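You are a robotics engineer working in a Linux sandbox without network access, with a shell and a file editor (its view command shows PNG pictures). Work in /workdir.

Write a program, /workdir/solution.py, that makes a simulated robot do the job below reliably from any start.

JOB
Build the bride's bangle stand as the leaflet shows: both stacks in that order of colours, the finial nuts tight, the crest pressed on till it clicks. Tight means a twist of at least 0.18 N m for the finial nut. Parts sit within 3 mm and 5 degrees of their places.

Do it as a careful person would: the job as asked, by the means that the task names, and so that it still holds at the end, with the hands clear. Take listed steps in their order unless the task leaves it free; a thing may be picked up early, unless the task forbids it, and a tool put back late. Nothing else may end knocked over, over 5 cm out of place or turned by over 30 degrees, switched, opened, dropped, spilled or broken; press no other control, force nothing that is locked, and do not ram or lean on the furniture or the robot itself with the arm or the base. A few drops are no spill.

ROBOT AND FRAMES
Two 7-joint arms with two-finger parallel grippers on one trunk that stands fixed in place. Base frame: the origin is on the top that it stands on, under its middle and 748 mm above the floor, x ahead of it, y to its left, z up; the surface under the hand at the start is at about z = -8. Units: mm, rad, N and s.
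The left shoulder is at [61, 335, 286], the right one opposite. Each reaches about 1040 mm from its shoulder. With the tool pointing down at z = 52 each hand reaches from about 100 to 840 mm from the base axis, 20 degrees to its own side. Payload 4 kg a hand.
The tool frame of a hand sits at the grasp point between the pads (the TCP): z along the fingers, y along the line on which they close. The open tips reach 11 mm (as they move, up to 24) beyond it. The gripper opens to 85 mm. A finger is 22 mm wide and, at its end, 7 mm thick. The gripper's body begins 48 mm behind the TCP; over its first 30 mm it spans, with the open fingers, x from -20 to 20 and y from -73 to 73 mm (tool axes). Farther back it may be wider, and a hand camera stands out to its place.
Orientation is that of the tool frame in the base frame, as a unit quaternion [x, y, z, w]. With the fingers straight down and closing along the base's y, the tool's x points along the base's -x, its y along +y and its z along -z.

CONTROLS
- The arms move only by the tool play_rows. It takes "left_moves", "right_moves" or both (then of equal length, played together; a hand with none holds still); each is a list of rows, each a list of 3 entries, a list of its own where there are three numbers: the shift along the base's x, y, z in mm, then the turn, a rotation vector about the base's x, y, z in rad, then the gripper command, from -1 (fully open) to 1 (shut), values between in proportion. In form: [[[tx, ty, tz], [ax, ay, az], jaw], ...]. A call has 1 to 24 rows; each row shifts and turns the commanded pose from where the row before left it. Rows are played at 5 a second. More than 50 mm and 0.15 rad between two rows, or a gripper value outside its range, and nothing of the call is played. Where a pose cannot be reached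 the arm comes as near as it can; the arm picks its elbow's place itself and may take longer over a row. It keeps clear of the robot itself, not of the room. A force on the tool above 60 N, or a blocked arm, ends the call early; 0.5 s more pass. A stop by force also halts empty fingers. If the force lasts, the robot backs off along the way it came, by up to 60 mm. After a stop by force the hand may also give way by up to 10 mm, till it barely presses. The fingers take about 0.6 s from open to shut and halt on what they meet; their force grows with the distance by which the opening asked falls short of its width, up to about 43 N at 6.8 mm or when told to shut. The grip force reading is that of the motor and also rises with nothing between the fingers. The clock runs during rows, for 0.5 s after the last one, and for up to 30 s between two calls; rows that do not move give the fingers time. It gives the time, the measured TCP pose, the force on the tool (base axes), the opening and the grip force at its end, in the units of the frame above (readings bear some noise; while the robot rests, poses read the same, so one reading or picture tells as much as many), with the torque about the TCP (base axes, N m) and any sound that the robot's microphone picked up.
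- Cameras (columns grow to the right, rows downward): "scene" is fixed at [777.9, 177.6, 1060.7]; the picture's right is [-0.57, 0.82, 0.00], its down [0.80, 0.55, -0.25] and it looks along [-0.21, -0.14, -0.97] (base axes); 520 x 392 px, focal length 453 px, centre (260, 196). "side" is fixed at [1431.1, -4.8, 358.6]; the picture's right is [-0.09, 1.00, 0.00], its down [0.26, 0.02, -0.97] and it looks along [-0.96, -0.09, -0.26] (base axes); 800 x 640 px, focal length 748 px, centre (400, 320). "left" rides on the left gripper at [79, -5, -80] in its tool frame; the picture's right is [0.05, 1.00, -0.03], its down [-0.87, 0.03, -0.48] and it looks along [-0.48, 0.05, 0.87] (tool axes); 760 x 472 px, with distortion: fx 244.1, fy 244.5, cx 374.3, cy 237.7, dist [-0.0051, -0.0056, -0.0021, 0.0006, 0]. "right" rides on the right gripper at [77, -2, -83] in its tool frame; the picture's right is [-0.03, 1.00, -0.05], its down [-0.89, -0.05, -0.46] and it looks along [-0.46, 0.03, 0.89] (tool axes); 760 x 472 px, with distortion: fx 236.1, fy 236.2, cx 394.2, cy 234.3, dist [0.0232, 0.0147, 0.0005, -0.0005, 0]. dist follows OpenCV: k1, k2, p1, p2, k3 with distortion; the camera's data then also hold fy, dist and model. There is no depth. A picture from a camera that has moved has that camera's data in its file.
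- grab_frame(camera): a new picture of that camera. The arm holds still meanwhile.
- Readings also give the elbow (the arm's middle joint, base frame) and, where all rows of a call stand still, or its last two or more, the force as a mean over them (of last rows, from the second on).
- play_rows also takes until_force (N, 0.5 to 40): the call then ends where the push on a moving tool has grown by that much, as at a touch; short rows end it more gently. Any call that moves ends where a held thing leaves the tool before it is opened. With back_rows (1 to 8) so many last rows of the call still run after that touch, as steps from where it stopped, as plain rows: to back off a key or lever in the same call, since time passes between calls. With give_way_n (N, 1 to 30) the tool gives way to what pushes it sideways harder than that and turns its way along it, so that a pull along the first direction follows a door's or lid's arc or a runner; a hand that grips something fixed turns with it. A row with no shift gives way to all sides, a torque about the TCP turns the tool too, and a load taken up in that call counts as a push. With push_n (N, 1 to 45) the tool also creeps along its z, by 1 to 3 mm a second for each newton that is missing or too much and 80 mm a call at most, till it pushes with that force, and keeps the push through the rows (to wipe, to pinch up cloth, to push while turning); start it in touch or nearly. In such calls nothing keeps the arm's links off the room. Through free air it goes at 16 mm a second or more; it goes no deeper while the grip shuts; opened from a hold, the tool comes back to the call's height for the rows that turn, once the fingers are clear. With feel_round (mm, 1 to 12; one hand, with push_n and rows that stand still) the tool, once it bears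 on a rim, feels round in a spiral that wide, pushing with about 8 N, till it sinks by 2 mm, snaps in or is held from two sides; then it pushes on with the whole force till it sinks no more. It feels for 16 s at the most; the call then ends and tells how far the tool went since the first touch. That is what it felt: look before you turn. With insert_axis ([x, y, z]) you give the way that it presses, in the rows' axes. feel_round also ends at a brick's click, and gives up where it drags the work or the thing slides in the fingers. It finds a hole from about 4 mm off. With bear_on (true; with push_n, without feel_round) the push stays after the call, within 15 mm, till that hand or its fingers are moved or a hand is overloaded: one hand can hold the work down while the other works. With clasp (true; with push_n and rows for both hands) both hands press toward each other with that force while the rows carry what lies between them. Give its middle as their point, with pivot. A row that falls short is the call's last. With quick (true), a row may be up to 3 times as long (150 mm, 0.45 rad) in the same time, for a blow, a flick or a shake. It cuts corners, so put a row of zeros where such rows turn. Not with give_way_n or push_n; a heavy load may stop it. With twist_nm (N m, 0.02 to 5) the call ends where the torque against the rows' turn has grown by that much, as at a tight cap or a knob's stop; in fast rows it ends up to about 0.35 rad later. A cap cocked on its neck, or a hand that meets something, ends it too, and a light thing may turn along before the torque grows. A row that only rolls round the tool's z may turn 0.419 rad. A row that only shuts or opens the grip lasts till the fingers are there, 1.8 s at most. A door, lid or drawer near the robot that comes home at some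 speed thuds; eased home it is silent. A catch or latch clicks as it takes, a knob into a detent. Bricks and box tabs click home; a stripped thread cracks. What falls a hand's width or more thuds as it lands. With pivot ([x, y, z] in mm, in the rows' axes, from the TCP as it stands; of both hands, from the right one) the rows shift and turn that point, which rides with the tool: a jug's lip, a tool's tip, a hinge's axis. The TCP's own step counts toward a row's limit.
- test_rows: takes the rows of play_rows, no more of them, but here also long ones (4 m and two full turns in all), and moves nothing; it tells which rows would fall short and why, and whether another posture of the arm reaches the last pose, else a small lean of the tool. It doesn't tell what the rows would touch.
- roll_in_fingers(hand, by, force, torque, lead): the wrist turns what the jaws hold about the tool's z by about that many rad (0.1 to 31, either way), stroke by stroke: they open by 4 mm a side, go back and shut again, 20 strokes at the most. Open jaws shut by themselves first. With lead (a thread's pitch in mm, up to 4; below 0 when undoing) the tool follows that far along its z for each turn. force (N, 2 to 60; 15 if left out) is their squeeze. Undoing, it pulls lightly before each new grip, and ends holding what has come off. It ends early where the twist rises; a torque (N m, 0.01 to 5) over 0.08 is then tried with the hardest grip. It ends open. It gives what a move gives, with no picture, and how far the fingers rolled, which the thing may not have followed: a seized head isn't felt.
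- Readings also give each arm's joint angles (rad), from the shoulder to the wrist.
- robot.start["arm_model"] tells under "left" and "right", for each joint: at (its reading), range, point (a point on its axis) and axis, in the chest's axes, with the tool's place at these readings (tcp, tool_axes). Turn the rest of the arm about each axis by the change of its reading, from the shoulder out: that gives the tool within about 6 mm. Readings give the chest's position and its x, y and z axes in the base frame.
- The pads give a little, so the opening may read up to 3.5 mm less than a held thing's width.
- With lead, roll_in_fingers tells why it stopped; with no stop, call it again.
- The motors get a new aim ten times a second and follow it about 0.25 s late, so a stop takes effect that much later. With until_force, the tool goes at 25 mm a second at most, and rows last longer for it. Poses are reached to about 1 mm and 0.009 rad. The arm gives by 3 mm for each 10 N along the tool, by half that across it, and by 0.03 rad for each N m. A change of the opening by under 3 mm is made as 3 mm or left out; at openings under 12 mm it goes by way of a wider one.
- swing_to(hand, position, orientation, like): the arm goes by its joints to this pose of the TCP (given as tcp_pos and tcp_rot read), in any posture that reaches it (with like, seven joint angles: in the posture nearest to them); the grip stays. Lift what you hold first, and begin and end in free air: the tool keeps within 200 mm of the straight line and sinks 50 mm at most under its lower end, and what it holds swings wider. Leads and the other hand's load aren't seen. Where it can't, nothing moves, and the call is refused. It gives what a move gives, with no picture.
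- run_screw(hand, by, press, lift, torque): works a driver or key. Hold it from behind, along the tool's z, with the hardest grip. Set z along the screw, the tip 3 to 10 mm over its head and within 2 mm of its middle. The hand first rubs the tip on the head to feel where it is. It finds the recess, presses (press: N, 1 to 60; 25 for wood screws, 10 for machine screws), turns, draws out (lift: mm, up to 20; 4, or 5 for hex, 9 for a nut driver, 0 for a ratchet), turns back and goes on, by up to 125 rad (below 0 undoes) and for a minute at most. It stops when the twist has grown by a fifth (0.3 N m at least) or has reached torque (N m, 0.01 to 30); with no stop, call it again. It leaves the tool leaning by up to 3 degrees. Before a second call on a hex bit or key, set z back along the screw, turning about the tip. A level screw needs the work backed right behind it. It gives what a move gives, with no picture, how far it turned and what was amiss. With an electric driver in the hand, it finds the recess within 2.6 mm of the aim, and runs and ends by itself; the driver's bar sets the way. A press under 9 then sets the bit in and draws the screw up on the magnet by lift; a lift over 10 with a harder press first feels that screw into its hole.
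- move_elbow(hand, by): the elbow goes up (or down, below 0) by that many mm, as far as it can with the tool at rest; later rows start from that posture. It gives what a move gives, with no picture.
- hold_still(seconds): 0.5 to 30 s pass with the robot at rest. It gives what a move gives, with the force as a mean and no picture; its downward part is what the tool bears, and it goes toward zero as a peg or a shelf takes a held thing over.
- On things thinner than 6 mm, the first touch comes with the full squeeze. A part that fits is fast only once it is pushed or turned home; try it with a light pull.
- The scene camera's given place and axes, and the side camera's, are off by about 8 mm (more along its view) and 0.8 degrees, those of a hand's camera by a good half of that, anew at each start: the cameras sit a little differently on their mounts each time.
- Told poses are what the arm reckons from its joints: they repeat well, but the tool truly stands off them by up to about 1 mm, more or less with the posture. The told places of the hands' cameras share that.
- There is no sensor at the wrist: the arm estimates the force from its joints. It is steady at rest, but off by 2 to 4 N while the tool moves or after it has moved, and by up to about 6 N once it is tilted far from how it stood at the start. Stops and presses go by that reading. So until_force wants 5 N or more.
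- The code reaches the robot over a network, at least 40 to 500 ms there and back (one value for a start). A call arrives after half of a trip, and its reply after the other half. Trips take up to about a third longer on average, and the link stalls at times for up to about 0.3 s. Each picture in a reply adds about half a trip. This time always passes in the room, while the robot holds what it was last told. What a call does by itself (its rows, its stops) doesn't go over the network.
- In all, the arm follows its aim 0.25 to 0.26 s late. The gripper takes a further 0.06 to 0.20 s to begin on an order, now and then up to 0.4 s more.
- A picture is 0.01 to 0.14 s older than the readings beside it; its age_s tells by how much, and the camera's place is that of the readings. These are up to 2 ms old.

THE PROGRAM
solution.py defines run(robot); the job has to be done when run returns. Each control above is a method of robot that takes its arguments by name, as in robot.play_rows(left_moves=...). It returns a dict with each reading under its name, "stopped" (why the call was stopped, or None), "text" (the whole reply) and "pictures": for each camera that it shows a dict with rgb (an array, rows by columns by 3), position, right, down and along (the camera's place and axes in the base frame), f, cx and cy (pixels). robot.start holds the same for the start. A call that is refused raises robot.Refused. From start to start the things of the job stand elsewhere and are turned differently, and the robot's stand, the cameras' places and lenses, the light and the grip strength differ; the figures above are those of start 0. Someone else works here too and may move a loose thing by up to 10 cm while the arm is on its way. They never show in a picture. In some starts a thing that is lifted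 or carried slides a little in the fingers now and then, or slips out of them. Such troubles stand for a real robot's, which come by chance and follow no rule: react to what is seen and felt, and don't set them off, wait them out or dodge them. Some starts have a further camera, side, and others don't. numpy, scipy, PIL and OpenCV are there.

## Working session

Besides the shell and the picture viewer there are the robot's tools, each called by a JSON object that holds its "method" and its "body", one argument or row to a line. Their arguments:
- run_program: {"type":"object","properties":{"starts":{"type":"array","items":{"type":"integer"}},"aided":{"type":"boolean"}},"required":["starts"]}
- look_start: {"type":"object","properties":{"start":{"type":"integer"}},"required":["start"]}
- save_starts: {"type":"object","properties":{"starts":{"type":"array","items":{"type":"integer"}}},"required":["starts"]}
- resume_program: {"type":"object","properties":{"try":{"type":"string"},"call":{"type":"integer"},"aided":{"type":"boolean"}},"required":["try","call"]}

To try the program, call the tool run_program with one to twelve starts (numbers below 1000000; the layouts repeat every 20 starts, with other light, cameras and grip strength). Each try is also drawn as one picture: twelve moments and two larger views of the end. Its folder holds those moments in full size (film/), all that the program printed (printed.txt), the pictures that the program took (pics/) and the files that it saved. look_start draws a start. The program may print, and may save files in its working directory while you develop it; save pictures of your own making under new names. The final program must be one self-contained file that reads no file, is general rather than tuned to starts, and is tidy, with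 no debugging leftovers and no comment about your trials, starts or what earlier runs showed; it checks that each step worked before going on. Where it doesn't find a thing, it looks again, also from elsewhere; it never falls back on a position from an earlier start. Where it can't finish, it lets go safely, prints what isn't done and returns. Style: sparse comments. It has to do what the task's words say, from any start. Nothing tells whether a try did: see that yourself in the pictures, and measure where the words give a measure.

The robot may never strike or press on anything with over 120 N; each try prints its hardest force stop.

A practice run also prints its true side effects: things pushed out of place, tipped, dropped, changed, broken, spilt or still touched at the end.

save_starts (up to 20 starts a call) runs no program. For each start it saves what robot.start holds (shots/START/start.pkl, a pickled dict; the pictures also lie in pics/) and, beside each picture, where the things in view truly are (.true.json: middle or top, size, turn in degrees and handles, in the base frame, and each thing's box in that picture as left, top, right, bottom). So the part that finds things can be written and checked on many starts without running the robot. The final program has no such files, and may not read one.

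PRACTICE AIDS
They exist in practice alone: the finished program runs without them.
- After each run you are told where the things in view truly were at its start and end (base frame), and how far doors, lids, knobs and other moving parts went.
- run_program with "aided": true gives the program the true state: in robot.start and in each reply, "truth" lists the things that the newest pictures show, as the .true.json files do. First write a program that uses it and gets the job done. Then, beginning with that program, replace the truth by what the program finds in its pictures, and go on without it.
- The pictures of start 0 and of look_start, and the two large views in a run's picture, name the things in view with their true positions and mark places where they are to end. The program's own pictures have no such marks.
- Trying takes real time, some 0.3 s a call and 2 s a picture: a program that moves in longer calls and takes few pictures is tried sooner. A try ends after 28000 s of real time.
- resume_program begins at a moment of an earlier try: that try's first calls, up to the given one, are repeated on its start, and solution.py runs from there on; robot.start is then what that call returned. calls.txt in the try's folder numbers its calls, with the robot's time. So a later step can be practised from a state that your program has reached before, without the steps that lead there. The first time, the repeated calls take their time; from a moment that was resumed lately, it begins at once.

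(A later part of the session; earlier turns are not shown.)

View /workdir/v/leaf.png

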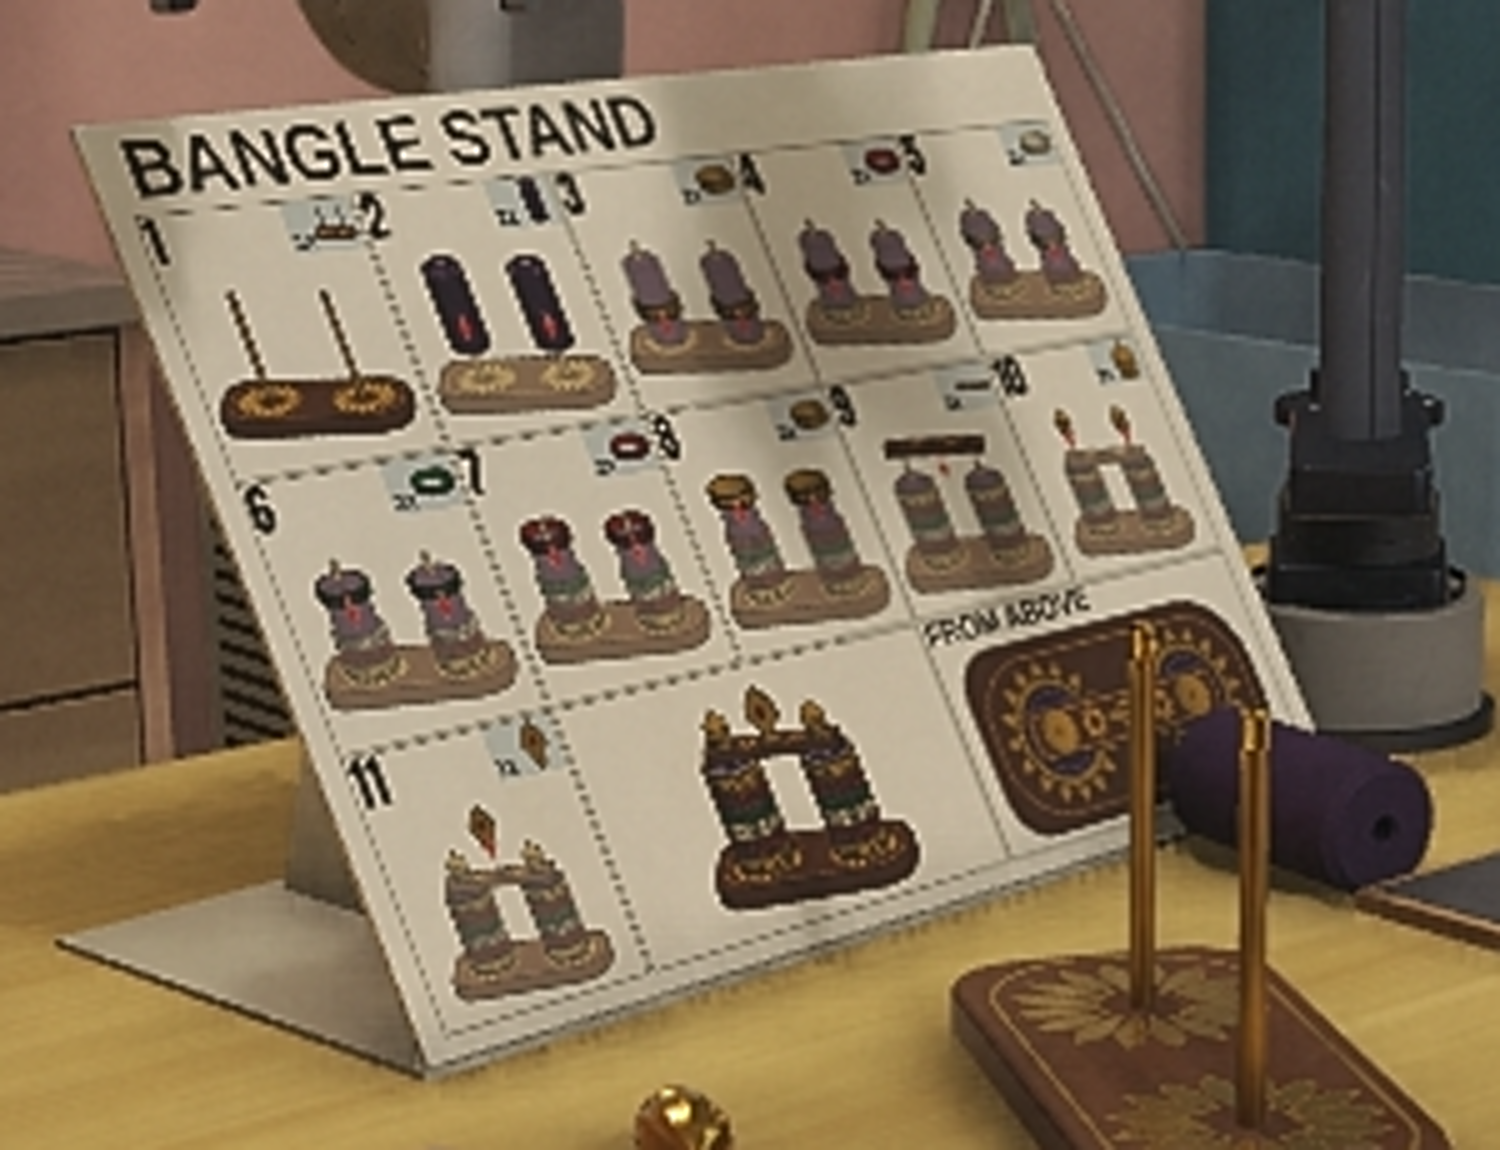

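View /workdir/v/scene0.png

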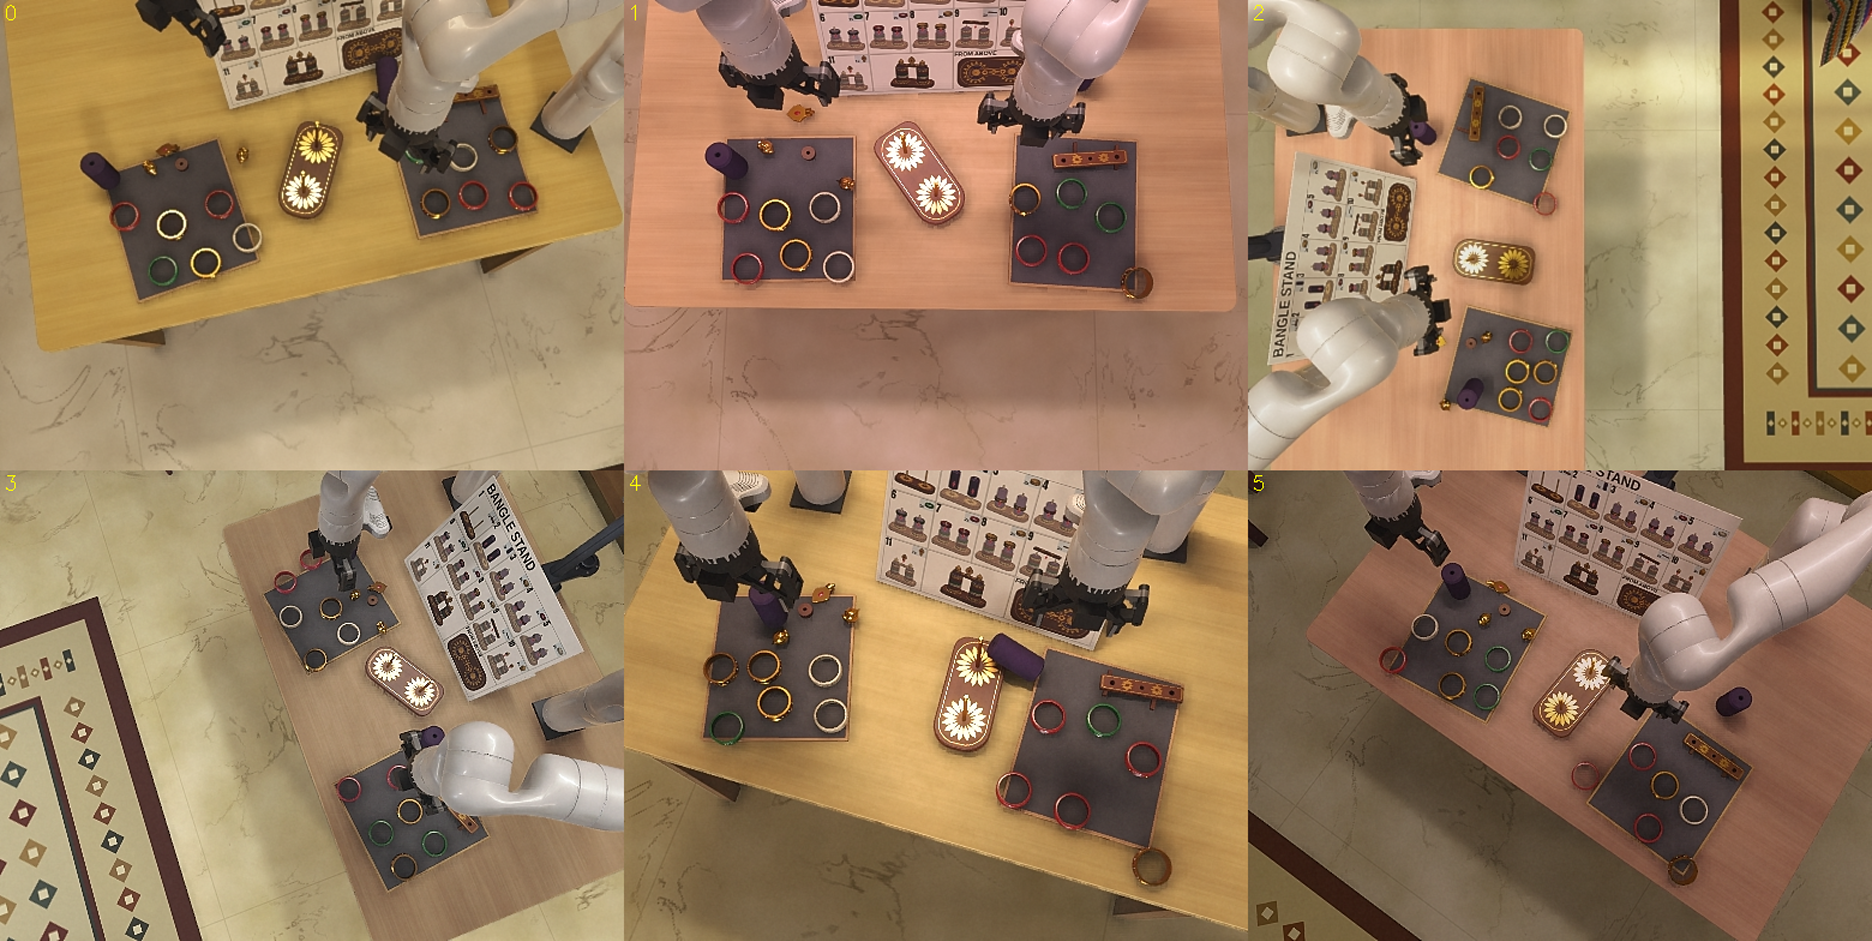

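View /workdir/v/side0.png

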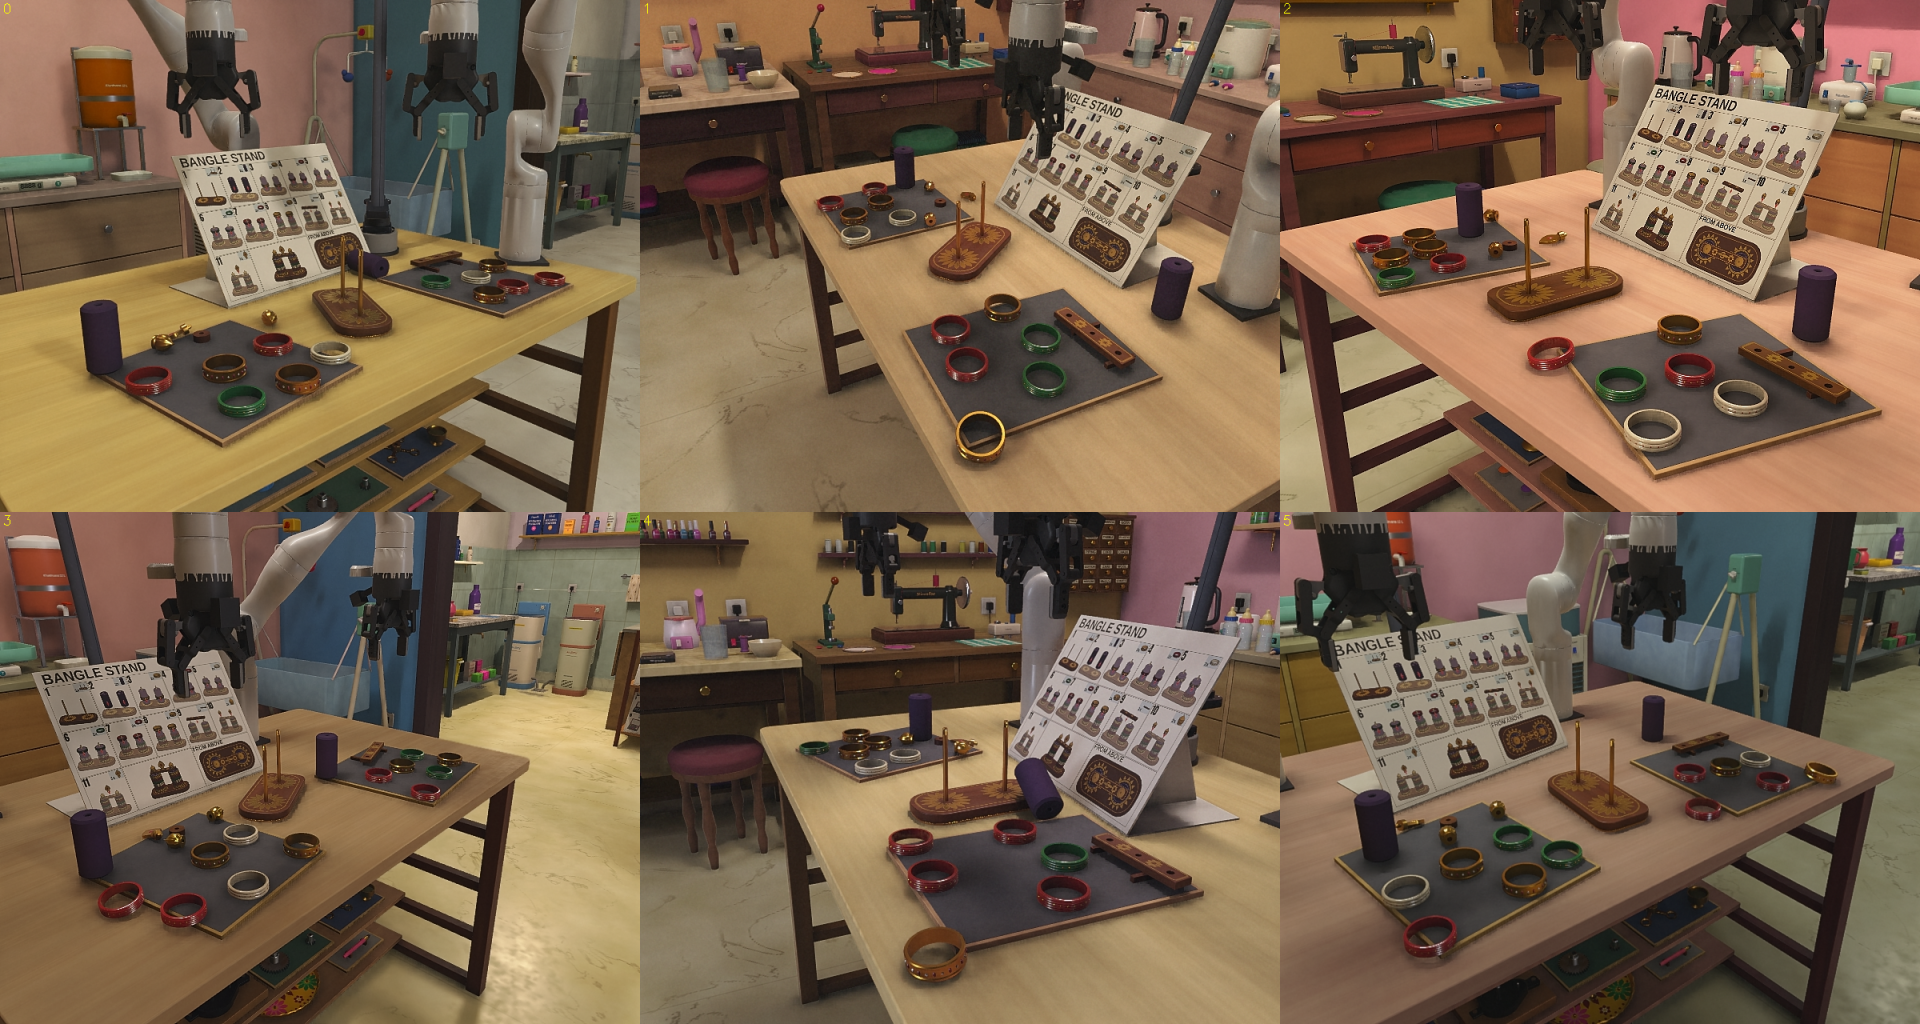

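View /workdir/v/side1.png

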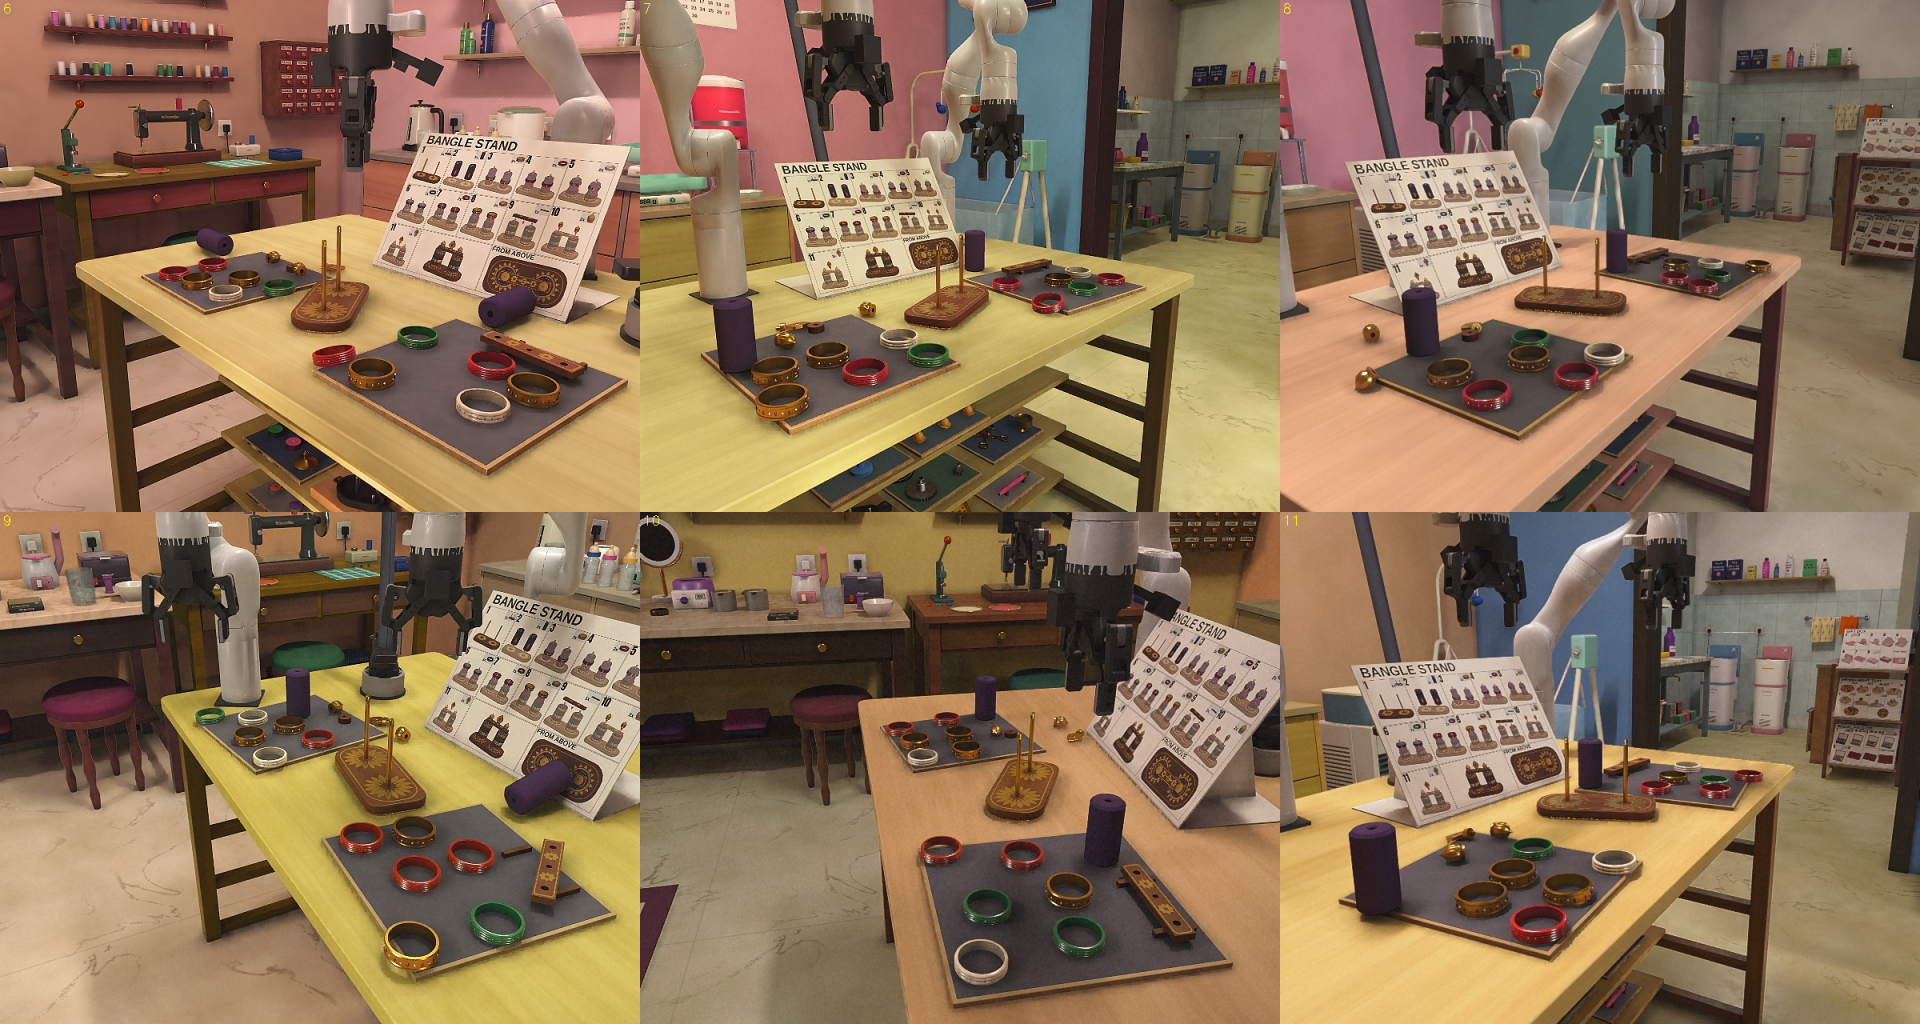

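View /workdir/v/side2.png

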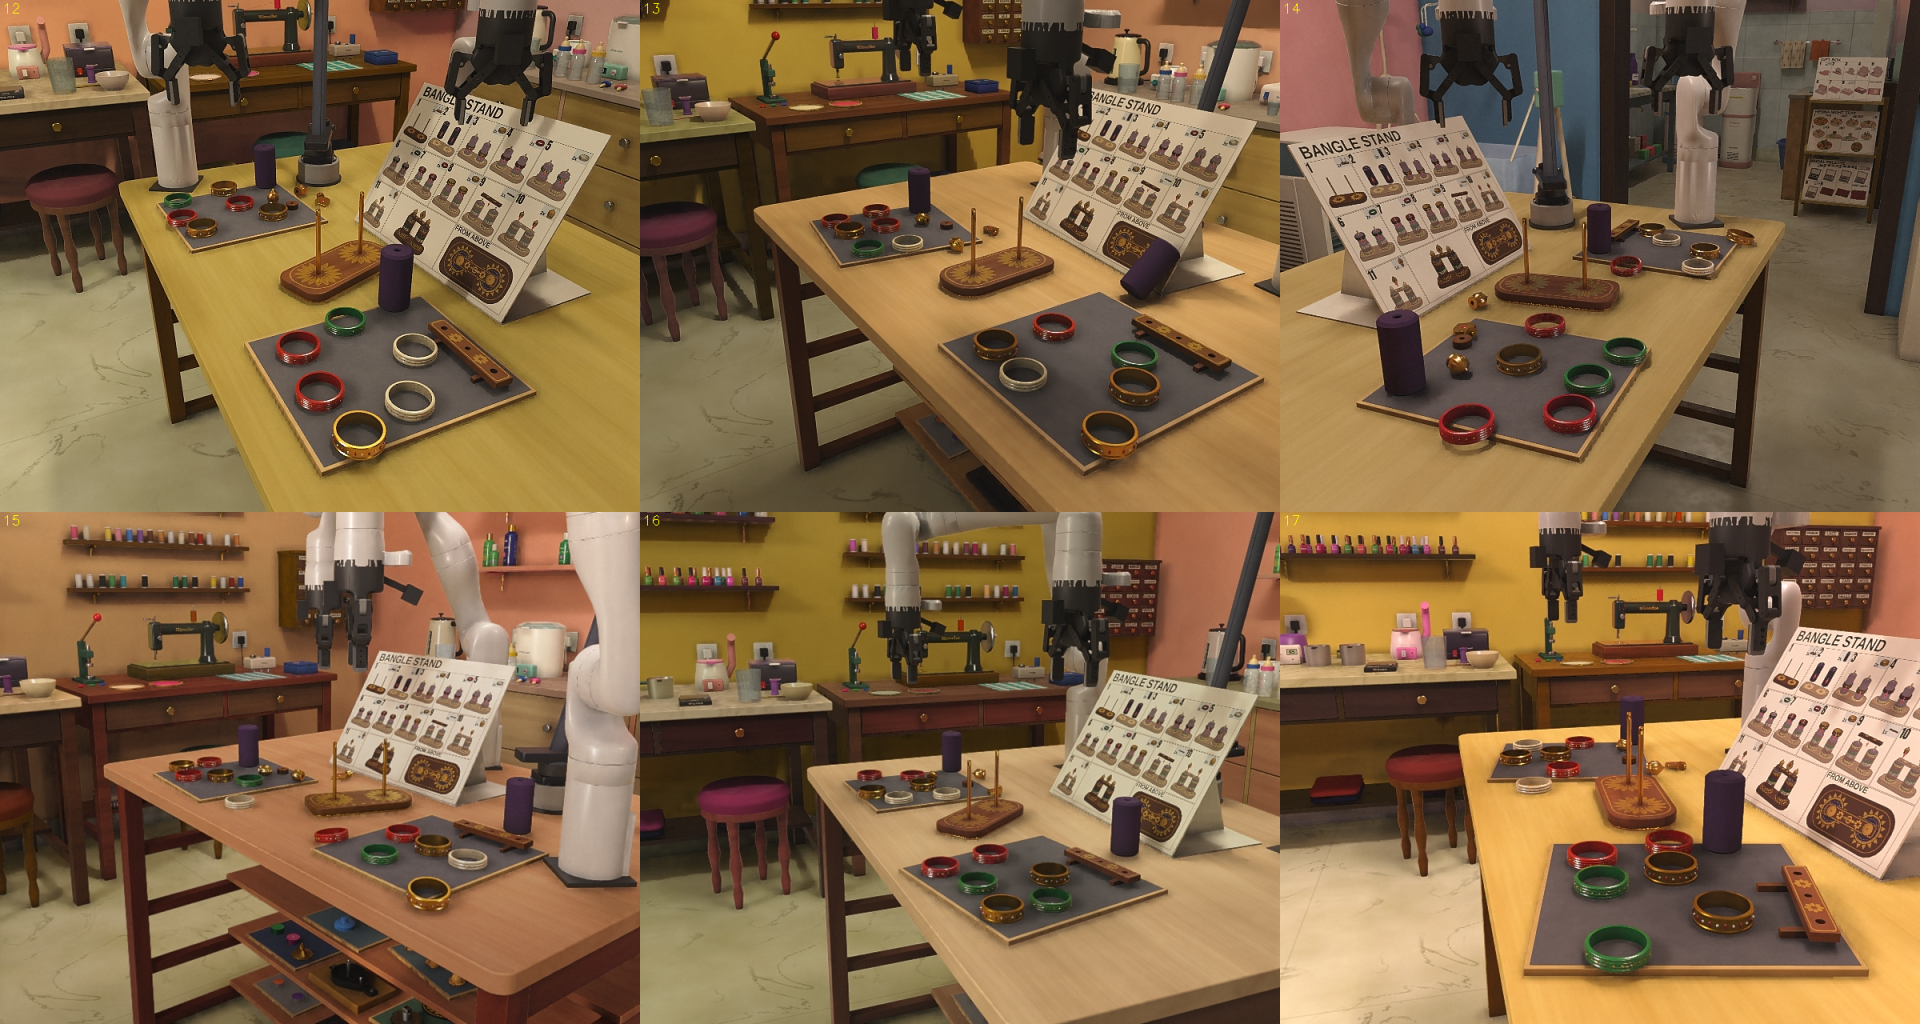

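```bash
cd /workdir; python3 -c "
import json,glob,pickle
for s in range(20):
    th={}
    for f in glob.glob(f'shots/{s}/pics/*.true.json'):
        for t in json.load(open(f))['things']:
            th[(t['name'],tuple(t['centre']))]=t
    d=pickle.load(open(f'shots/{s}/start.pkl','rb'))
    print('==',s,d['left_tcp_pos'],d['right_tcp_pos'],d['chest position'], d['arm_model']['left']['point'][0], d['arm_model']['right']['point'][0])
    for k,t in sorted(th.items()):
        if 'bridal' not in k[0]: print('  ',t['name'],t['centre'],t['size'],t['yaw'],t['tilt'],t['foot_top_z'], {a:b for a,b in t.items() if a not in ('name','centre','size','yaw','tilt','foot_top_z','box')} or '')
    print('   rings',sum('bridal' in k[0] for k in th),set(tuple(t['size']) for k,t in th.items() if 'bridal' in k[0]),[t['tilt'] for k,t in th.items() if 'bridal' in k[0] and t['tilt']])
"
```

```text
== 0 [447.1, 107.9, 304.3] [473.9, -266.5, 310.3] [0.0, 0.0, 285.7] [60.0, 330.0, -128.3] [60.0, -330.0, -128.3]
   bangle stand base [459.0, -46.0, 59.0] [207.0, 99.0, 133.0] 20.0 0 [-8.0, 125.0] 
   cross bar [139.0, 132.0, 14.0] [141.0, 26.0, 9.0] 132.0 0 [9.0, 18.0] 
   velvet roll [204.0, -20.0, 16.0] [48.0, 47.0, 94.0] 128.0 90 [-17.0, 50.0] 
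   velvet roll [709.0, -377.0, 47.0] [48.0, 47.0, 94.0] -59.0 0 [0.0, 94.0] 
   rings 12 {(58.0, 57.0, 14.0), (58.0, 57.0, 17.0), (58.0, 57.0, 13.0)} []
== 1 [424.1, 177.4, 271.7] [431.4, -158.8, 339.6] [-0.1, 0.1, 285.7] [60.0, 330.0, -128.3] [60.0, -330.0, -128.3]
   bangle stand base [446.0, 15.0, 61.0] [215.0, 103.0, 138.0] 41.0 0 [-8.0, 130.0] 
   cross bar [384.0, 344.0, 14.0] [147.0, 27.0, 10.0] -80.0 0 [9.0, 19.0] 
   velvet roll [214.0, 316.0, 41.0] [50.0, 48.0, 98.0] -121.0 0 [-8.0, 90.0] 
   velvet roll [470.0, -353.0, 49.0] [50.0, 48.0, 98.0] -105.0 0 [0.0, 98.0] 
   rings 12 {(61.0, 59.0, 14.0), (61.0, 59.0, 15.0), (61.0, 59.0, 18.0)} [13]
== 2 [431.8, 156.2, 315.9] [428.9, -165.3, 315.5] [-0.0, 0.2, 285.8] [60.0, 330.0, -128.3] [60.0, -330.0, -128.3]
   bangle stand base [499.0, -107.0, 59.0] [207.0, 99.0, 133.0] 165.0 0 [-8.0, 125.0] 
   cross bar [507.0, 271.0, 12.0] [141.0, 26.0, 9.0] -103.0 0 [7.0, 17.0] 
   velvet roll [371.0, 234.0, 39.0] [48.0, 47.0, 94.0] 92.0 0 [-8.0, 86.0] 
   velvet roll [409.0, -415.0, 47.0] [48.0, 47.0, 94.0] -150.0 0 [0.0, 94.0] 
   rings 12 {(58.0, 57.0, 14.0), (58.0, 57.0, 17.0), (58.0, 57.0, 13.0)} [10]
== 3 [523.9, 344.3, 278.6] [535.9, -91.7, 275.0] [-0.1, -0.0, 285.7] [60.0, 330.0, -128.3] [60.0, -330.0, -128.3]
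   bangle stand base [412.0, 128.0, 58.0] [210.0, 100.0, 134.0] -56.0 0 [-9.0, 125.0] 
   cross bar [402.0, 466.0, 12.0] [143.0, 27.0, 10.0] 114.0 0 [7.0, 17.0] 
   velvet roll [410.0, 290.0, 47.0] [48.0, 47.0, 95.0] 37.0 0 [-1.0, 94.0] 
   velvet roll [438.0, -251.0, 46.0] [48.0, 47.0, 95.0] 75.0 0 [-1.0, 94.0] 
   rings 12 {(59.0, 58.0, 14.0), (59.0, 58.0, 17.0), (59.0, 58.0, 13.0)} [9]
== 4 [435.0, 149.8, 299.8] [472.0, -269.7, 306.6] [0.0, 0.1, 285.9] [60.0, 330.0, -128.3] [60.0, -330.0, -128.3]
   bangle stand base [445.0, 27.0, 58.0] [207.0, 99.0, 132.0] -4.0 0 [-8.0, 124.0] 
   cross bar [390.0, 315.0, 13.0] [141.0, 26.0, 9.0] -91.0 0 [8.0, 17.0] 
   velvet roll [357.0, -348.0, 46.0] [48.0, 47.0, 94.0] 52.0 0 [-1.0, 93.0] 
   velvet roll [376.0, 93.0, 31.0] [48.0, 47.0, 94.0] 168.0 66 [-11.0, 73.0] 
   rings 12 {(58.0, 57.0, 14.0), (58.0, 57.0, 17.0), (58.0, 57.0, 13.0)} [8]
== 5 [493.3, 229.0, 267.3] [491.4, -232.1, 302.2] [0.1, -0.1, 285.8] [60.0, 330.0, -128.3] [60.0, -330.0, -128.3]
   bangle stand base [494.0, 112.0, 64.0] [211.0, 101.0, 135.0] 175.0 0 [-4.0, 131.0] 
   cross bar [447.0, 438.0, 17.0] [144.0, 27.0, 10.0] 88.0 0 [13.0, 22.0] 
   velvet roll [330.0, 408.0, 44.0] [49.0, 48.0, 96.0] -133.0 0 [-4.0, 92.0] 
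   velvet roll [445.0, -244.0, 52.0] [49.0, 48.0, 96.0] -127.0 0 [4.0, 100.0] 
   rings 12 {(59.0, 58.0, 14.0), (59.0, 58.0, 17.0), (59.0, 58.0, 13.0)} [12]
== 6 [435.0, 149.1, 265.1] [479.4, -256.1, 290.2] [0.0, 0.1, 285.7] [60.0, 330.0, -128.3] [60.0, -330.0, -128.3]
   bangle stand base [493.0, -43.0, 58.0] [206.0, 98.0, 132.0] 85.0 0 [-8.0, 124.0] 
   cross bar [209.0, 127.0, 14.0] [140.0, 26.0, 9.0] -46.0 0 [9.0, 18.0] 
   velvet roll [214.0, -42.0, 15.0] [48.0, 46.0, 94.0] -40.0 90 [-13.0, 44.0] 
   velvet roll [804.0, -364.0, 15.0] [48.0, 46.0, 94.0] 48.0 90 [-18.0, 48.0] 
   rings 12 {(58.0, 57.0, 14.0), (58.0, 57.0, 17.0), (58.0, 57.0, 13.0)} [16]
== 7 [451.2, 89.4, 241.4] [459.6, -290.3, 338.0] [-0.0, -0.1, 285.8] [60.0, 330.0, -128.3] [60.0, -330.0, -128.3]
   bangle stand base [485.0, -97.0, 66.0] [213.0, 101.0, 136.0] 107.0 0 [-3.0, 134.0] 
   cross bar [450.0, 216.0, 19.0] [145.0, 27.0, 10.0] -100.0 0 [14.0, 23.0] 
   velvet roll [328.0, 167.0, 46.0] [49.0, 48.0, 97.0] -90.0 0 [-3.0, 94.0] 
   velvet roll [443.0, -493.0, 53.0] [49.0, 48.0, 97.0] -165.0 0 [5.0, 102.0] 
   rings 12 {(60.0, 58.0, 17.0), (60.0, 58.0, 14.0)} [15]
== 8 [500.0, 213.8, 235.8] [437.7, -141.1, 295.9] [-0.0, -0.0, 285.9] [60.0, 330.0, -128.3] [60.0, -330.0, -128.3]
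   bangle stand base [458.0, 48.0, 57.0] [205.0, 98.0, 132.0] 26.0 0 [-9.0, 123.0] 
   cross bar [387.0, 397.0, 11.0] [140.0, 26.0, 9.0] 87.0 0 [6.0, 15.0] 
   velvet roll [394.0, 268.0, 45.0] [47.0, 46.0, 93.0] 74.0 0 [-1.0, 92.0] 
   velvet roll [442.0, -258.0, 45.0] [47.0, 46.0, 93.0] -3.0 0 [-1.0, 92.0] 
   rings 12 {(58.0, 56.0, 17.0), (58.0, 56.0, 13.0), (58.0, 56.0, 14.0)} []
== 9 [457.9, 49.4, 239.4] [439.1, -320.6, 248.4] [-0.0, -0.1, 285.8] [60.0, 330.0, -128.3] [60.0, -330.0, -128.3]
   bangle stand base [447.0, -22.0, 66.0] [220.0, 105.0, 141.0] -160.0 0 [-5.0, 136.0] 
   cross bar [707.0, 201.0, 13.0] [150.0, 28.0, 10.0] 159.0 6 [2.0, 24.0] 
   velvet roll [177.0, -184.0, 53.0] [51.0, 49.0, 100.0] -90.0 0 [3.0, 103.0] 
   velvet roll [516.0, 232.0, 32.0] [51.0, 49.0, 100.0] 14.0 74 [-16.0, 79.0] 
   rings 12 {(62.0, 60.0, 18.0), (62.0, 60.0, 14.0), (62.0, 60.0, 15.0)} []
== 10 [479.2, 257.7, 249.0] [425.7, -173.2, 320.2] [-0.0, -0.0, 285.8] [60.0, 330.0, -128.3] [60.0, -330.0, -128.3]
   bangle stand base [478.0, 26.0, 62.0] [204.0, 97.0, 131.0] 61.0 0 [-3.0, 128.0] 
   cross bar [415.0, 365.0, 18.0] [139.0, 26.0, 9.0] 89.0 0 [13.0, 22.0] 
   velvet roll [435.0, 254.0, 51.0] [47.0, 46.0, 93.0] -15.0 0 [5.0, 98.0] 
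   velvet roll [458.0, -336.0, 51.0] [47.0, 46.0, 93.0] -114.0 0 [4.0, 97.0] 
   rings 12 {(58.0, 56.0, 17.0), (58.0, 56.0, 13.0), (58.0, 56.0, 14.0)} []
== 11 [477.5, 259.3, 330.3] [366.8, -85.4, 332.9] [-0.0, -0.0, 285.7] [60.0, 330.0, -128.3] [60.0, -330.0, -128.3]
   bangle stand base [456.0, 72.0, 63.0] [216.0, 103.0, 139.0] -148.0 0 [-6.0, 132.0] 
   cross bar [345.0, 330.0, 16.0] [147.0, 28.0, 10.0] -90.0 0 [11.0, 21.0] 
   velvet roll [358.0, 177.0, 51.0] [50.0, 49.0, 98.0] 48.0 0 [2.0, 100.0] 
   velvet roll [492.0, -385.0, 51.0] [50.0, 49.0, 98.0] -85.0 0 [1.0, 100.0] 
   rings 12 {(61.0, 59.0, 14.0), (61.0, 59.0, 15.0), (61.0, 59.0, 18.0)} []
== 12 [452.4, 301.5, 266.4] [438.7, -137.5, 283.5] [0.1, -0.2, 285.9] [60.0, 330.0, -128.3] [60.0, -330.0, -128.3]
   bangle stand base [462.0, 79.0, 62.0] [210.0, 100.0, 134.0] 140.0 0 [-5.0, 130.0] 
   cross bar [692.0, 261.0, 15.0] [143.0, 27.0, 10.0] -150.0 0 [10.0, 20.0] 
   velvet roll [78.0, -116.0, 50.0] [48.0, 47.0, 95.0] 147.0 0 [3.0, 98.0] 
   velvet roll [568.0, 168.0, 50.0] [48.0, 47.0, 95.0] 23.0 0 [3.0, 98.0] 
   rings 12 {(59.0, 58.0, 14.0), (59.0, 58.0, 17.0), (59.0, 58.0, 13.0)} []
== 13 [500.8, 211.0, 260.8] [489.7, -235.2, 313.8] [0.0, 0.1, 285.8] [60.0, 330.0, -128.3] [60.0, -330.0, -128.3]
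   bangle stand base [473.0, 52.0, 62.0] [206.0, 99.0, 132.0] 9.0 0 [-4.0, 128.0] 
   cross bar [386.0, 376.0, 17.0] [141.0, 26.0, 9.0] 95.0 0 [12.0, 21.0] 
   velvet roll [298.0, 227.0, 42.0] [48.0, 46.0, 94.0] 161.0 47 [-10.0, 95.0] 
   velvet roll [459.0, -299.0, 50.0] [48.0, 46.0, 94.0] 51.0 0 [3.0, 97.0] 
   rings 12 {(58.0, 57.0, 14.0), (58.0, 57.0, 17.0), (58.0, 57.0, 13.0)} []
== 14 [428.0, 168.2, 293.1] [429.1, -166.3, 284.2] [-0.1, -0.1, 285.9] [60.0, 330.0, -128.3] [60.0, -330.0, -128.3]
   bangle stand base [440.0, -51.0, 57.0] [206.0, 98.0, 132.0] -116.0 0 [-9.0, 123.0] 
   cross bar [152.0, 132.0, 13.0] [140.0, 26.0, 9.0] -36.0 0 [8.0, 17.0] 
   velvet roll [248.0, 62.0, 46.0] [48.0, 46.0, 94.0] 159.0 0 [-1.0, 93.0] 
   velvet roll [702.0, -269.0, 45.0] [48.0, 46.0, 94.0] -102.0 0 [-2.0, 92.0] 
   rings 12 {(58.0, 57.0, 14.0), (58.0, 57.0, 17.0), (58.0, 57.0, 13.0)} [13, 10]
== 15 [406.2, 215.5, 298.3] [442.9, -122.1, 264.9] [0.1, 0.1, 285.8] [60.0, 330.0, -128.3] [60.0, -330.0, -128.3]
   bangle stand base [377.0, -9.0, 60.0] [207.0, 99.0, 133.0] -166.0 0 [-7.0, 126.0] 
   cross bar [176.0, 207.0, 13.0] [141.0, 26.0, 9.0] -51.0 0 [8.0, 17.0] 
   velvet roll [112.0, 142.0, 40.0] [48.0, 47.0, 94.0] 33.0 0 [-7.0, 87.0] 
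   velvet roll [609.0, -311.0, 48.0] [48.0, 47.0, 94.0] -149.0 0 [1.0, 95.0] 
   rings 12 {(58.0, 57.0, 14.0), (58.0, 57.0, 17.0), (58.0, 57.0, 13.0)} [10, 10]
== 16 [435.8, 147.5, 297.1] [529.3, -348.1, 252.0] [0.1, 0.2, 285.8] [60.0, 330.0, -128.3] [60.0, -330.0, -128.3]
   bangle stand base [487.0, -58.0, 66.0] [206.0, 98.0, 132.0] -149.0 0 [0.0, 132.0] 
   cross bar [450.0, 260.0, 20.0] [141.0, 26.0, 9.0] 97.0 0 [16.0, 25.0] 
   velvet roll [349.0, 194.0, 47.0] [48.0, 46.0, 94.0] -178.0 0 [0.0, 93.0] 
   velvet roll [380.0, -424.0, 54.0] [48.0, 46.0, 94.0] 123.0 0 [7.0, 101.0] 
   rings 12 {(58.0, 57.0, 14.0), (58.0, 57.0, 17.0), (58.0, 57.0, 13.0)} []
== 17 [376.2, -6.4, 255.3] [442.4, -450.0, 272.8] [0.1, -0.2, 285.8] [60.0, 330.0, -128.3] [60.0, -330.0, -128.3]
   bangle stand base [434.0, -170.0, 61.0] [218.0, 104.0, 140.0] 73.0 0 [-9.0, 131.0] 
   cross bar [433.0, 224.0, 13.0] [149.0, 28.0, 10.0] -119.0 0 [8.0, 18.0] 
   velvet roll [263.0, -515.0, 48.0] [50.0, 49.0, 99.0] 30.0 0 [-1.0, 98.0] 
   velvet roll [416.0, 45.0, 49.0] [50.0, 49.0, 99.0] -143.0 0 [-1.0, 99.0] 
   rings 12 {(62.0, 60.0, 18.0), (62.0, 60.0, 14.0), (62.0, 60.0, 15.0)} []
== 18 [441.8, 127.2, 333.0] [486.9, -242.8, 263.6] [-0.1, 0.0, 285.8] [60.0, 330.0, -128.3] [60.0, -330.0, -128.3]
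   bangle stand base [477.0, -18.0, 66.0] [208.0, 99.0, 133.0] -158.0 0 [-1.0, 132.0] 
   cross bar [305.0, 271.0, 19.0] [142.0, 26.0, 9.0] -70.0 0 [14.0, 24.0] 
   velvet roll [328.0, 98.0, 54.0] [48.0, 47.0, 95.0] 92.0 0 [7.0, 101.0] 
   velvet roll [498.0, -436.0, 54.0] [48.0, 47.0, 95.0] -11.0 0 [6.0, 101.0] 
   rings 12 {(59.0, 57.0, 17.0), (59.0, 57.0, 13.0), (59.0, 57.0, 14.0)} []
== 19 [379.5, 260.3, 341.8] [440.5, -132.2, 277.2] [0.0, -0.1, 285.7] [60.0, 330.0, -128.3] [60.0, -330.0, -128.3]
   bangle stand base [442.0, 91.0, 68.0] [220.0, 105.0, 141.0] -177.0 0 [-2.0, 138.0] 
   cross bar [346.0, 321.0, 18.0] [150.0, 28.0, 10.0] 121.0 0 [13.0, 23.0] 
   velvet roll [366.0, 206.0, 55.0] [51.0, 49.0, 100.0] -5.0 0 [5.0, 105.0] 
   velvet roll [470.0, -308.0, 55.0] [51.0, 49.0, 100.0] 27.0 0 [6.0, 105.0] 
   rings 12 {(62.0, 60.0, 18.0), (62.0, 60.0, 14.0), (62.0, 60.0, 15.0)} [8]
```

```bash
cd /workdir; cat > solution.py <<'E'
import numpy as np, pickle, time
from scipy.spatial.transform import Rotation as Ro
DOWN=np.diag([-1.,1,-1])
def Rz(a): return Ro.from_rotvec([0,0,np.radians(a)]).as_matrix()
def Ry(a): return Ro.from_rotvec([0,np.radians(a),0]).as_matrix()
def run(robot):
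    S={'r':robot.start}
    print([a for a in dir(robot) if not a.startswith('_')])
    def go(h,p,R,jaw=-1):
        r=S['r']; p0=np.array(r[h+'_tcp_pos']); R0=Ro.from_quat(r[h+'_tcp_rot']).as_matrix()
        d=np.array(p,float)-p0; w=Ro.from_matrix(R@R0.T).as_rotvec()
        n=int(max(np.linalg.norm(d)/45,np.linalg.norm(w)/.14))+1
        rows=[[list(d/n),list(w/n),jaw]]*n
        while rows:
            t=time.time()
            S['r']=robot.play_rows(**{h+'_moves':rows[:24]}); rows=rows[24:]
            print(time.time()-t,S['r']['text'],list(S['r'].keys()),list(S['r'].get('pictures',{})))
    def look(c):
        t=time.time()
        r=robot.grab_frame(camera=c)
        print(time.time()-t,r['text'],list(r.keys()))
        for t in r['truth'] if isinstance(r['truth'],list) else [r['truth']]: print('   ',t)
    go('right',[600,-250,120],DOWN); look('right')
    go('right',[640,-250,60],DOWN); look('right')
    go('right',[660,-290,60],DOWN); look('right')
    go('right',[560,-150,60],DOWN); look('right')
    go('right',[560,-200,250],DOWN); 
    go('right',[560,-400,250],DOWN); 
    go('left',[460,-46,200],DOWN); look('left')
    go('left',[460,-46,160],Rz(-70)@DOWN); look('left')
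    go('left',[400,-80,220],Rz(-130)@DOWN); look('left')
    go('left',[330,-130,220],Rz(-130)@Ry(-20)@DOWN); look('left')
    look('side')
    go('left',[400,100,250],DOWN);
    go('left',[200,140,80],DOWN); look('left')
    print(robot.test_rows(left_moves=[[[900,0,0],[0,0,0],-1]]))
    print(robot.test_rows(left_moves=[[[0,0,0],[0,0,3.],-1]]))
    print(robot.test_rows(left_moves=[[[0,0,0],[0,0,-3.],-1]]))
    print(robot.hold_still(seconds=0.5))
E
```

```text
(no output)
```

{"method": "run_program", "body": {
  "starts": [0],
  "aided": true
}}

```text
start 0: the program ran to its end; ended at 32 s after 26 calls; force stops 0; side effects: none; picture: runs/002_start0/film.png
truly, at the start (base frame, mm): bangle stand base middle [459.0, -46.0, 59.0], turned 20.0 degrees; velvet roll middle [709.0, -377.0, 47.0], turned -59.0 degrees; bridal kada middle [376.0, 204.0, 9.0], turned 74.0 degrees; bridal bangle middle [261.0, 343.0, 8.0], turned -10.0 degrees; bridal bangle middle [648.0, -68.0, 6.0], turned 150.0 degrees; bridal bangle middle [295.0, 115.0, 7.0], turned -7.0 degrees; bridal bangle middle [753.0, -297.0, 7.0], turned 137.0 degrees; bridal kada middle [736.0, -104.0, 8.0], turned -168.0 degrees; velvet roll middle [204.0, -20.0, 16.0], turned 128.0 degrees; bridal kada middle [713.0, -207.0, 8.0], turned 39.0 degrees; bridal bangle middle [624.0, -155.0, 7.0], turned -74.0 degrees; bridal bangle middle [259.0, 199.0, 7.0], turned 61.0 degrees; bridal bangle middle [796.0, -165.0, 6.0], turned -178.0 degrees; bridal bangle middle [317.0, 258.0, 8.0], turned 165.0 degrees; bridal kada middle [177.0, 247.0, 9.0], turned 47.0 degrees; cross bar middle [139.0, 132.0, 14.0], turned 132.0 degrees
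truly, at the end (base frame, mm): bangle stand base middle [459.0, -46.0, 59.0], turned 20.0 degrees; velvet roll middle [709.0, -377.0, 47.0], turned -59.0 degrees; bridal kada middle [376.0, 204.0, 9.0], turned 74.0 degrees; bridal bangle middle [261.0, 343.0, 8.0], turned -10.0 degrees; bridal bangle middle [648.0, -68.0, 6.0], turned 150.0 degrees; bridal bangle middle [295.0, 115.0, 7.0], turned -7.0 degrees; bridal bangle middle [753.0, -297.0, 7.0], turned 137.0 degrees; bridal kada middle [736.0, -104.0, 8.0], turned -168.0 degrees; velvet roll middle [204.0, -20.0, 16.0], turned 128.0 degrees; bridal kada middle [713.0, -207.0, 8.0], turned 39.0 degrees; bridal bangle middle [624.0, -155.0, 7.0], turned -74.0 degrees; bridal bangle middle [259.0, 199.0, 7.0], turned 61.0 degrees; bridal bangle middle [796.0, -165.0, 6.0], turned -178.0 degrees; bridal bangle middle [317.0, 258.0, 8.0], turned 165.0 degrees; bridal kada middle [177.0, 247.0, 9.0], turned 47.0 degrees; cross bar middle [139.0, 132.0, 14.0], turned 132.0 degrees
'right_width': 85.1, 'right_grip_force': 0.2, 'right_joint angles': [-0.728, 0.822, -1.244, 1.335, 0.768, 1.504, 2.691], 'right_elbow': [281.0, -540.0, 577.1], 'chest position': [0.0, 0.0, 285.7], 'chest axes': [[1.0, 0.0, 0.0], [0.0, 1.0, 0.0], [0.0, 0.0, 1.0]], 'truth': [{'name': 'bangle stand base', 'centre': [459.0, -46.0, 59.0], 'size': [207.0, 99.0, 133.0], 'yaw': 20.0, 'tilt': 0, 'foot_top_z': [-8.0, 125.0]}, {'name': 'velvet roll', 'centre': [709.0, -377.0, 47.0], 'size': [48.0, 47.0, 94.0], 'yaw': -59.0, 'tilt': 0, 'foot_top_z': [0.0, 94.0]}, {'name': 'bridal kada', 'centre': [376.0, 204.0, 9.0], 'size': [58.0, 57.0, 17.0], 'yaw': 74.0, 'tilt': 0, 'foot_top_z': [1.0, 17.0]}, {'name': 'bridal bangle', 'centre': [261.0, 343.0, 8.0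], 'size': [58.0, 57.0, 14.0], 'yaw': -10.0, 'tilt': 0, 'foot_top_z': [1.0, 15.0]}, {'name': 'bridal bangle', 'centre': [648.0, -68.0, 6.0], 'size': [58.0, 57.0, 13.0], 'yaw': 150.0, 'tilt': 0, 'foot_top_z': [0.0, 13.0]}, {'name': 'bridal bangle', 'centre': [295.0, 115.0, 7.0], 'size': [58.0, 57.0, 13.0], 'yaw': -7.0, 'tilt': 0, 'foot_top_z': [1.0, 14.0]}, {'name': 'bridal bangle', 'centre': [753.0, -297.0, 7.0], 'size': [58.0, 57.0, 14.0], 'yaw': 137.0, 'tilt': 0, 'foot_top_z': [0.0, 14.0]}, {'name': 'bridal kada', 'centre': [736.0, -104.0, 8.0], 'size': [58.0, 57.0, 17.0], 'yaw': -168.0, 'tilt': 0, 'foot_top_z': [0.0, 17.0]}, {'name': 'velvet roll', 'centre': [204.0, -20.0, 16.0], 'size': [48.0, 47.0, 94.0], 'yaw': 128.0, 'tilt': 90, 'foot_top_z': [-17.0, 50.0]}, {'name': 'bridal kada', 'centre': [713.0, -207.0, 8.0], 'size': [58.0, 57.0, 17.0], 'yaw': 39.0, 'tilt': 0, 'foot_top_z': [0.0, 17.0]}, {'name': 'bridal bangle', 'centre': [624.0, -155.0, 7.0], 'size': [58.0, 57.0, 14.0], 'yaw': -74.0, 'tilt': 0, 'foot_top_z': [0.0, 14.0]}, {'name': 'bridal bangle', 'centre': [259.0, 199.0, 7.0], 'size': [58.0, 57.0, 13.0], 'yaw': 61.0, 'tilt': 0, 'foot_top_z': [1.0, 14.0]}, {'name': 'bridal bangle', 'centre': [796.0, -165.0, 6.0], 'size': [58.0, 57.0, 13.0], 'yaw': -178.0, 'tilt': 0, 'foot_top_z': [0.0, 13.0]}, {'name': 'bridal bangle', 'centre': [317.0, 258.0, 8.0], 'size': [58.0, 57.0, 14.0], 'yaw': 165.0, 'tilt': 0, 'foot_top_z': [1.0, 15.0]}, {'name': 'bridal kada', 'centre': [177.0, 247.0, 9.0], 'size': [58.0, 57.0, 17.0], 'yaw': 47.0, 'tilt': 0, 'foot_top_z': [1.0, 17.0]}, {'name': 'cross bar', 'centre': [139.0, 132.0, 14.0], 'size': [141.0, 26.0, 9.0], 'yaw': 132.0, 'tilt': 0, 'foot_top_z': [9.0, 18.0]}], 'pictures': {}}
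```

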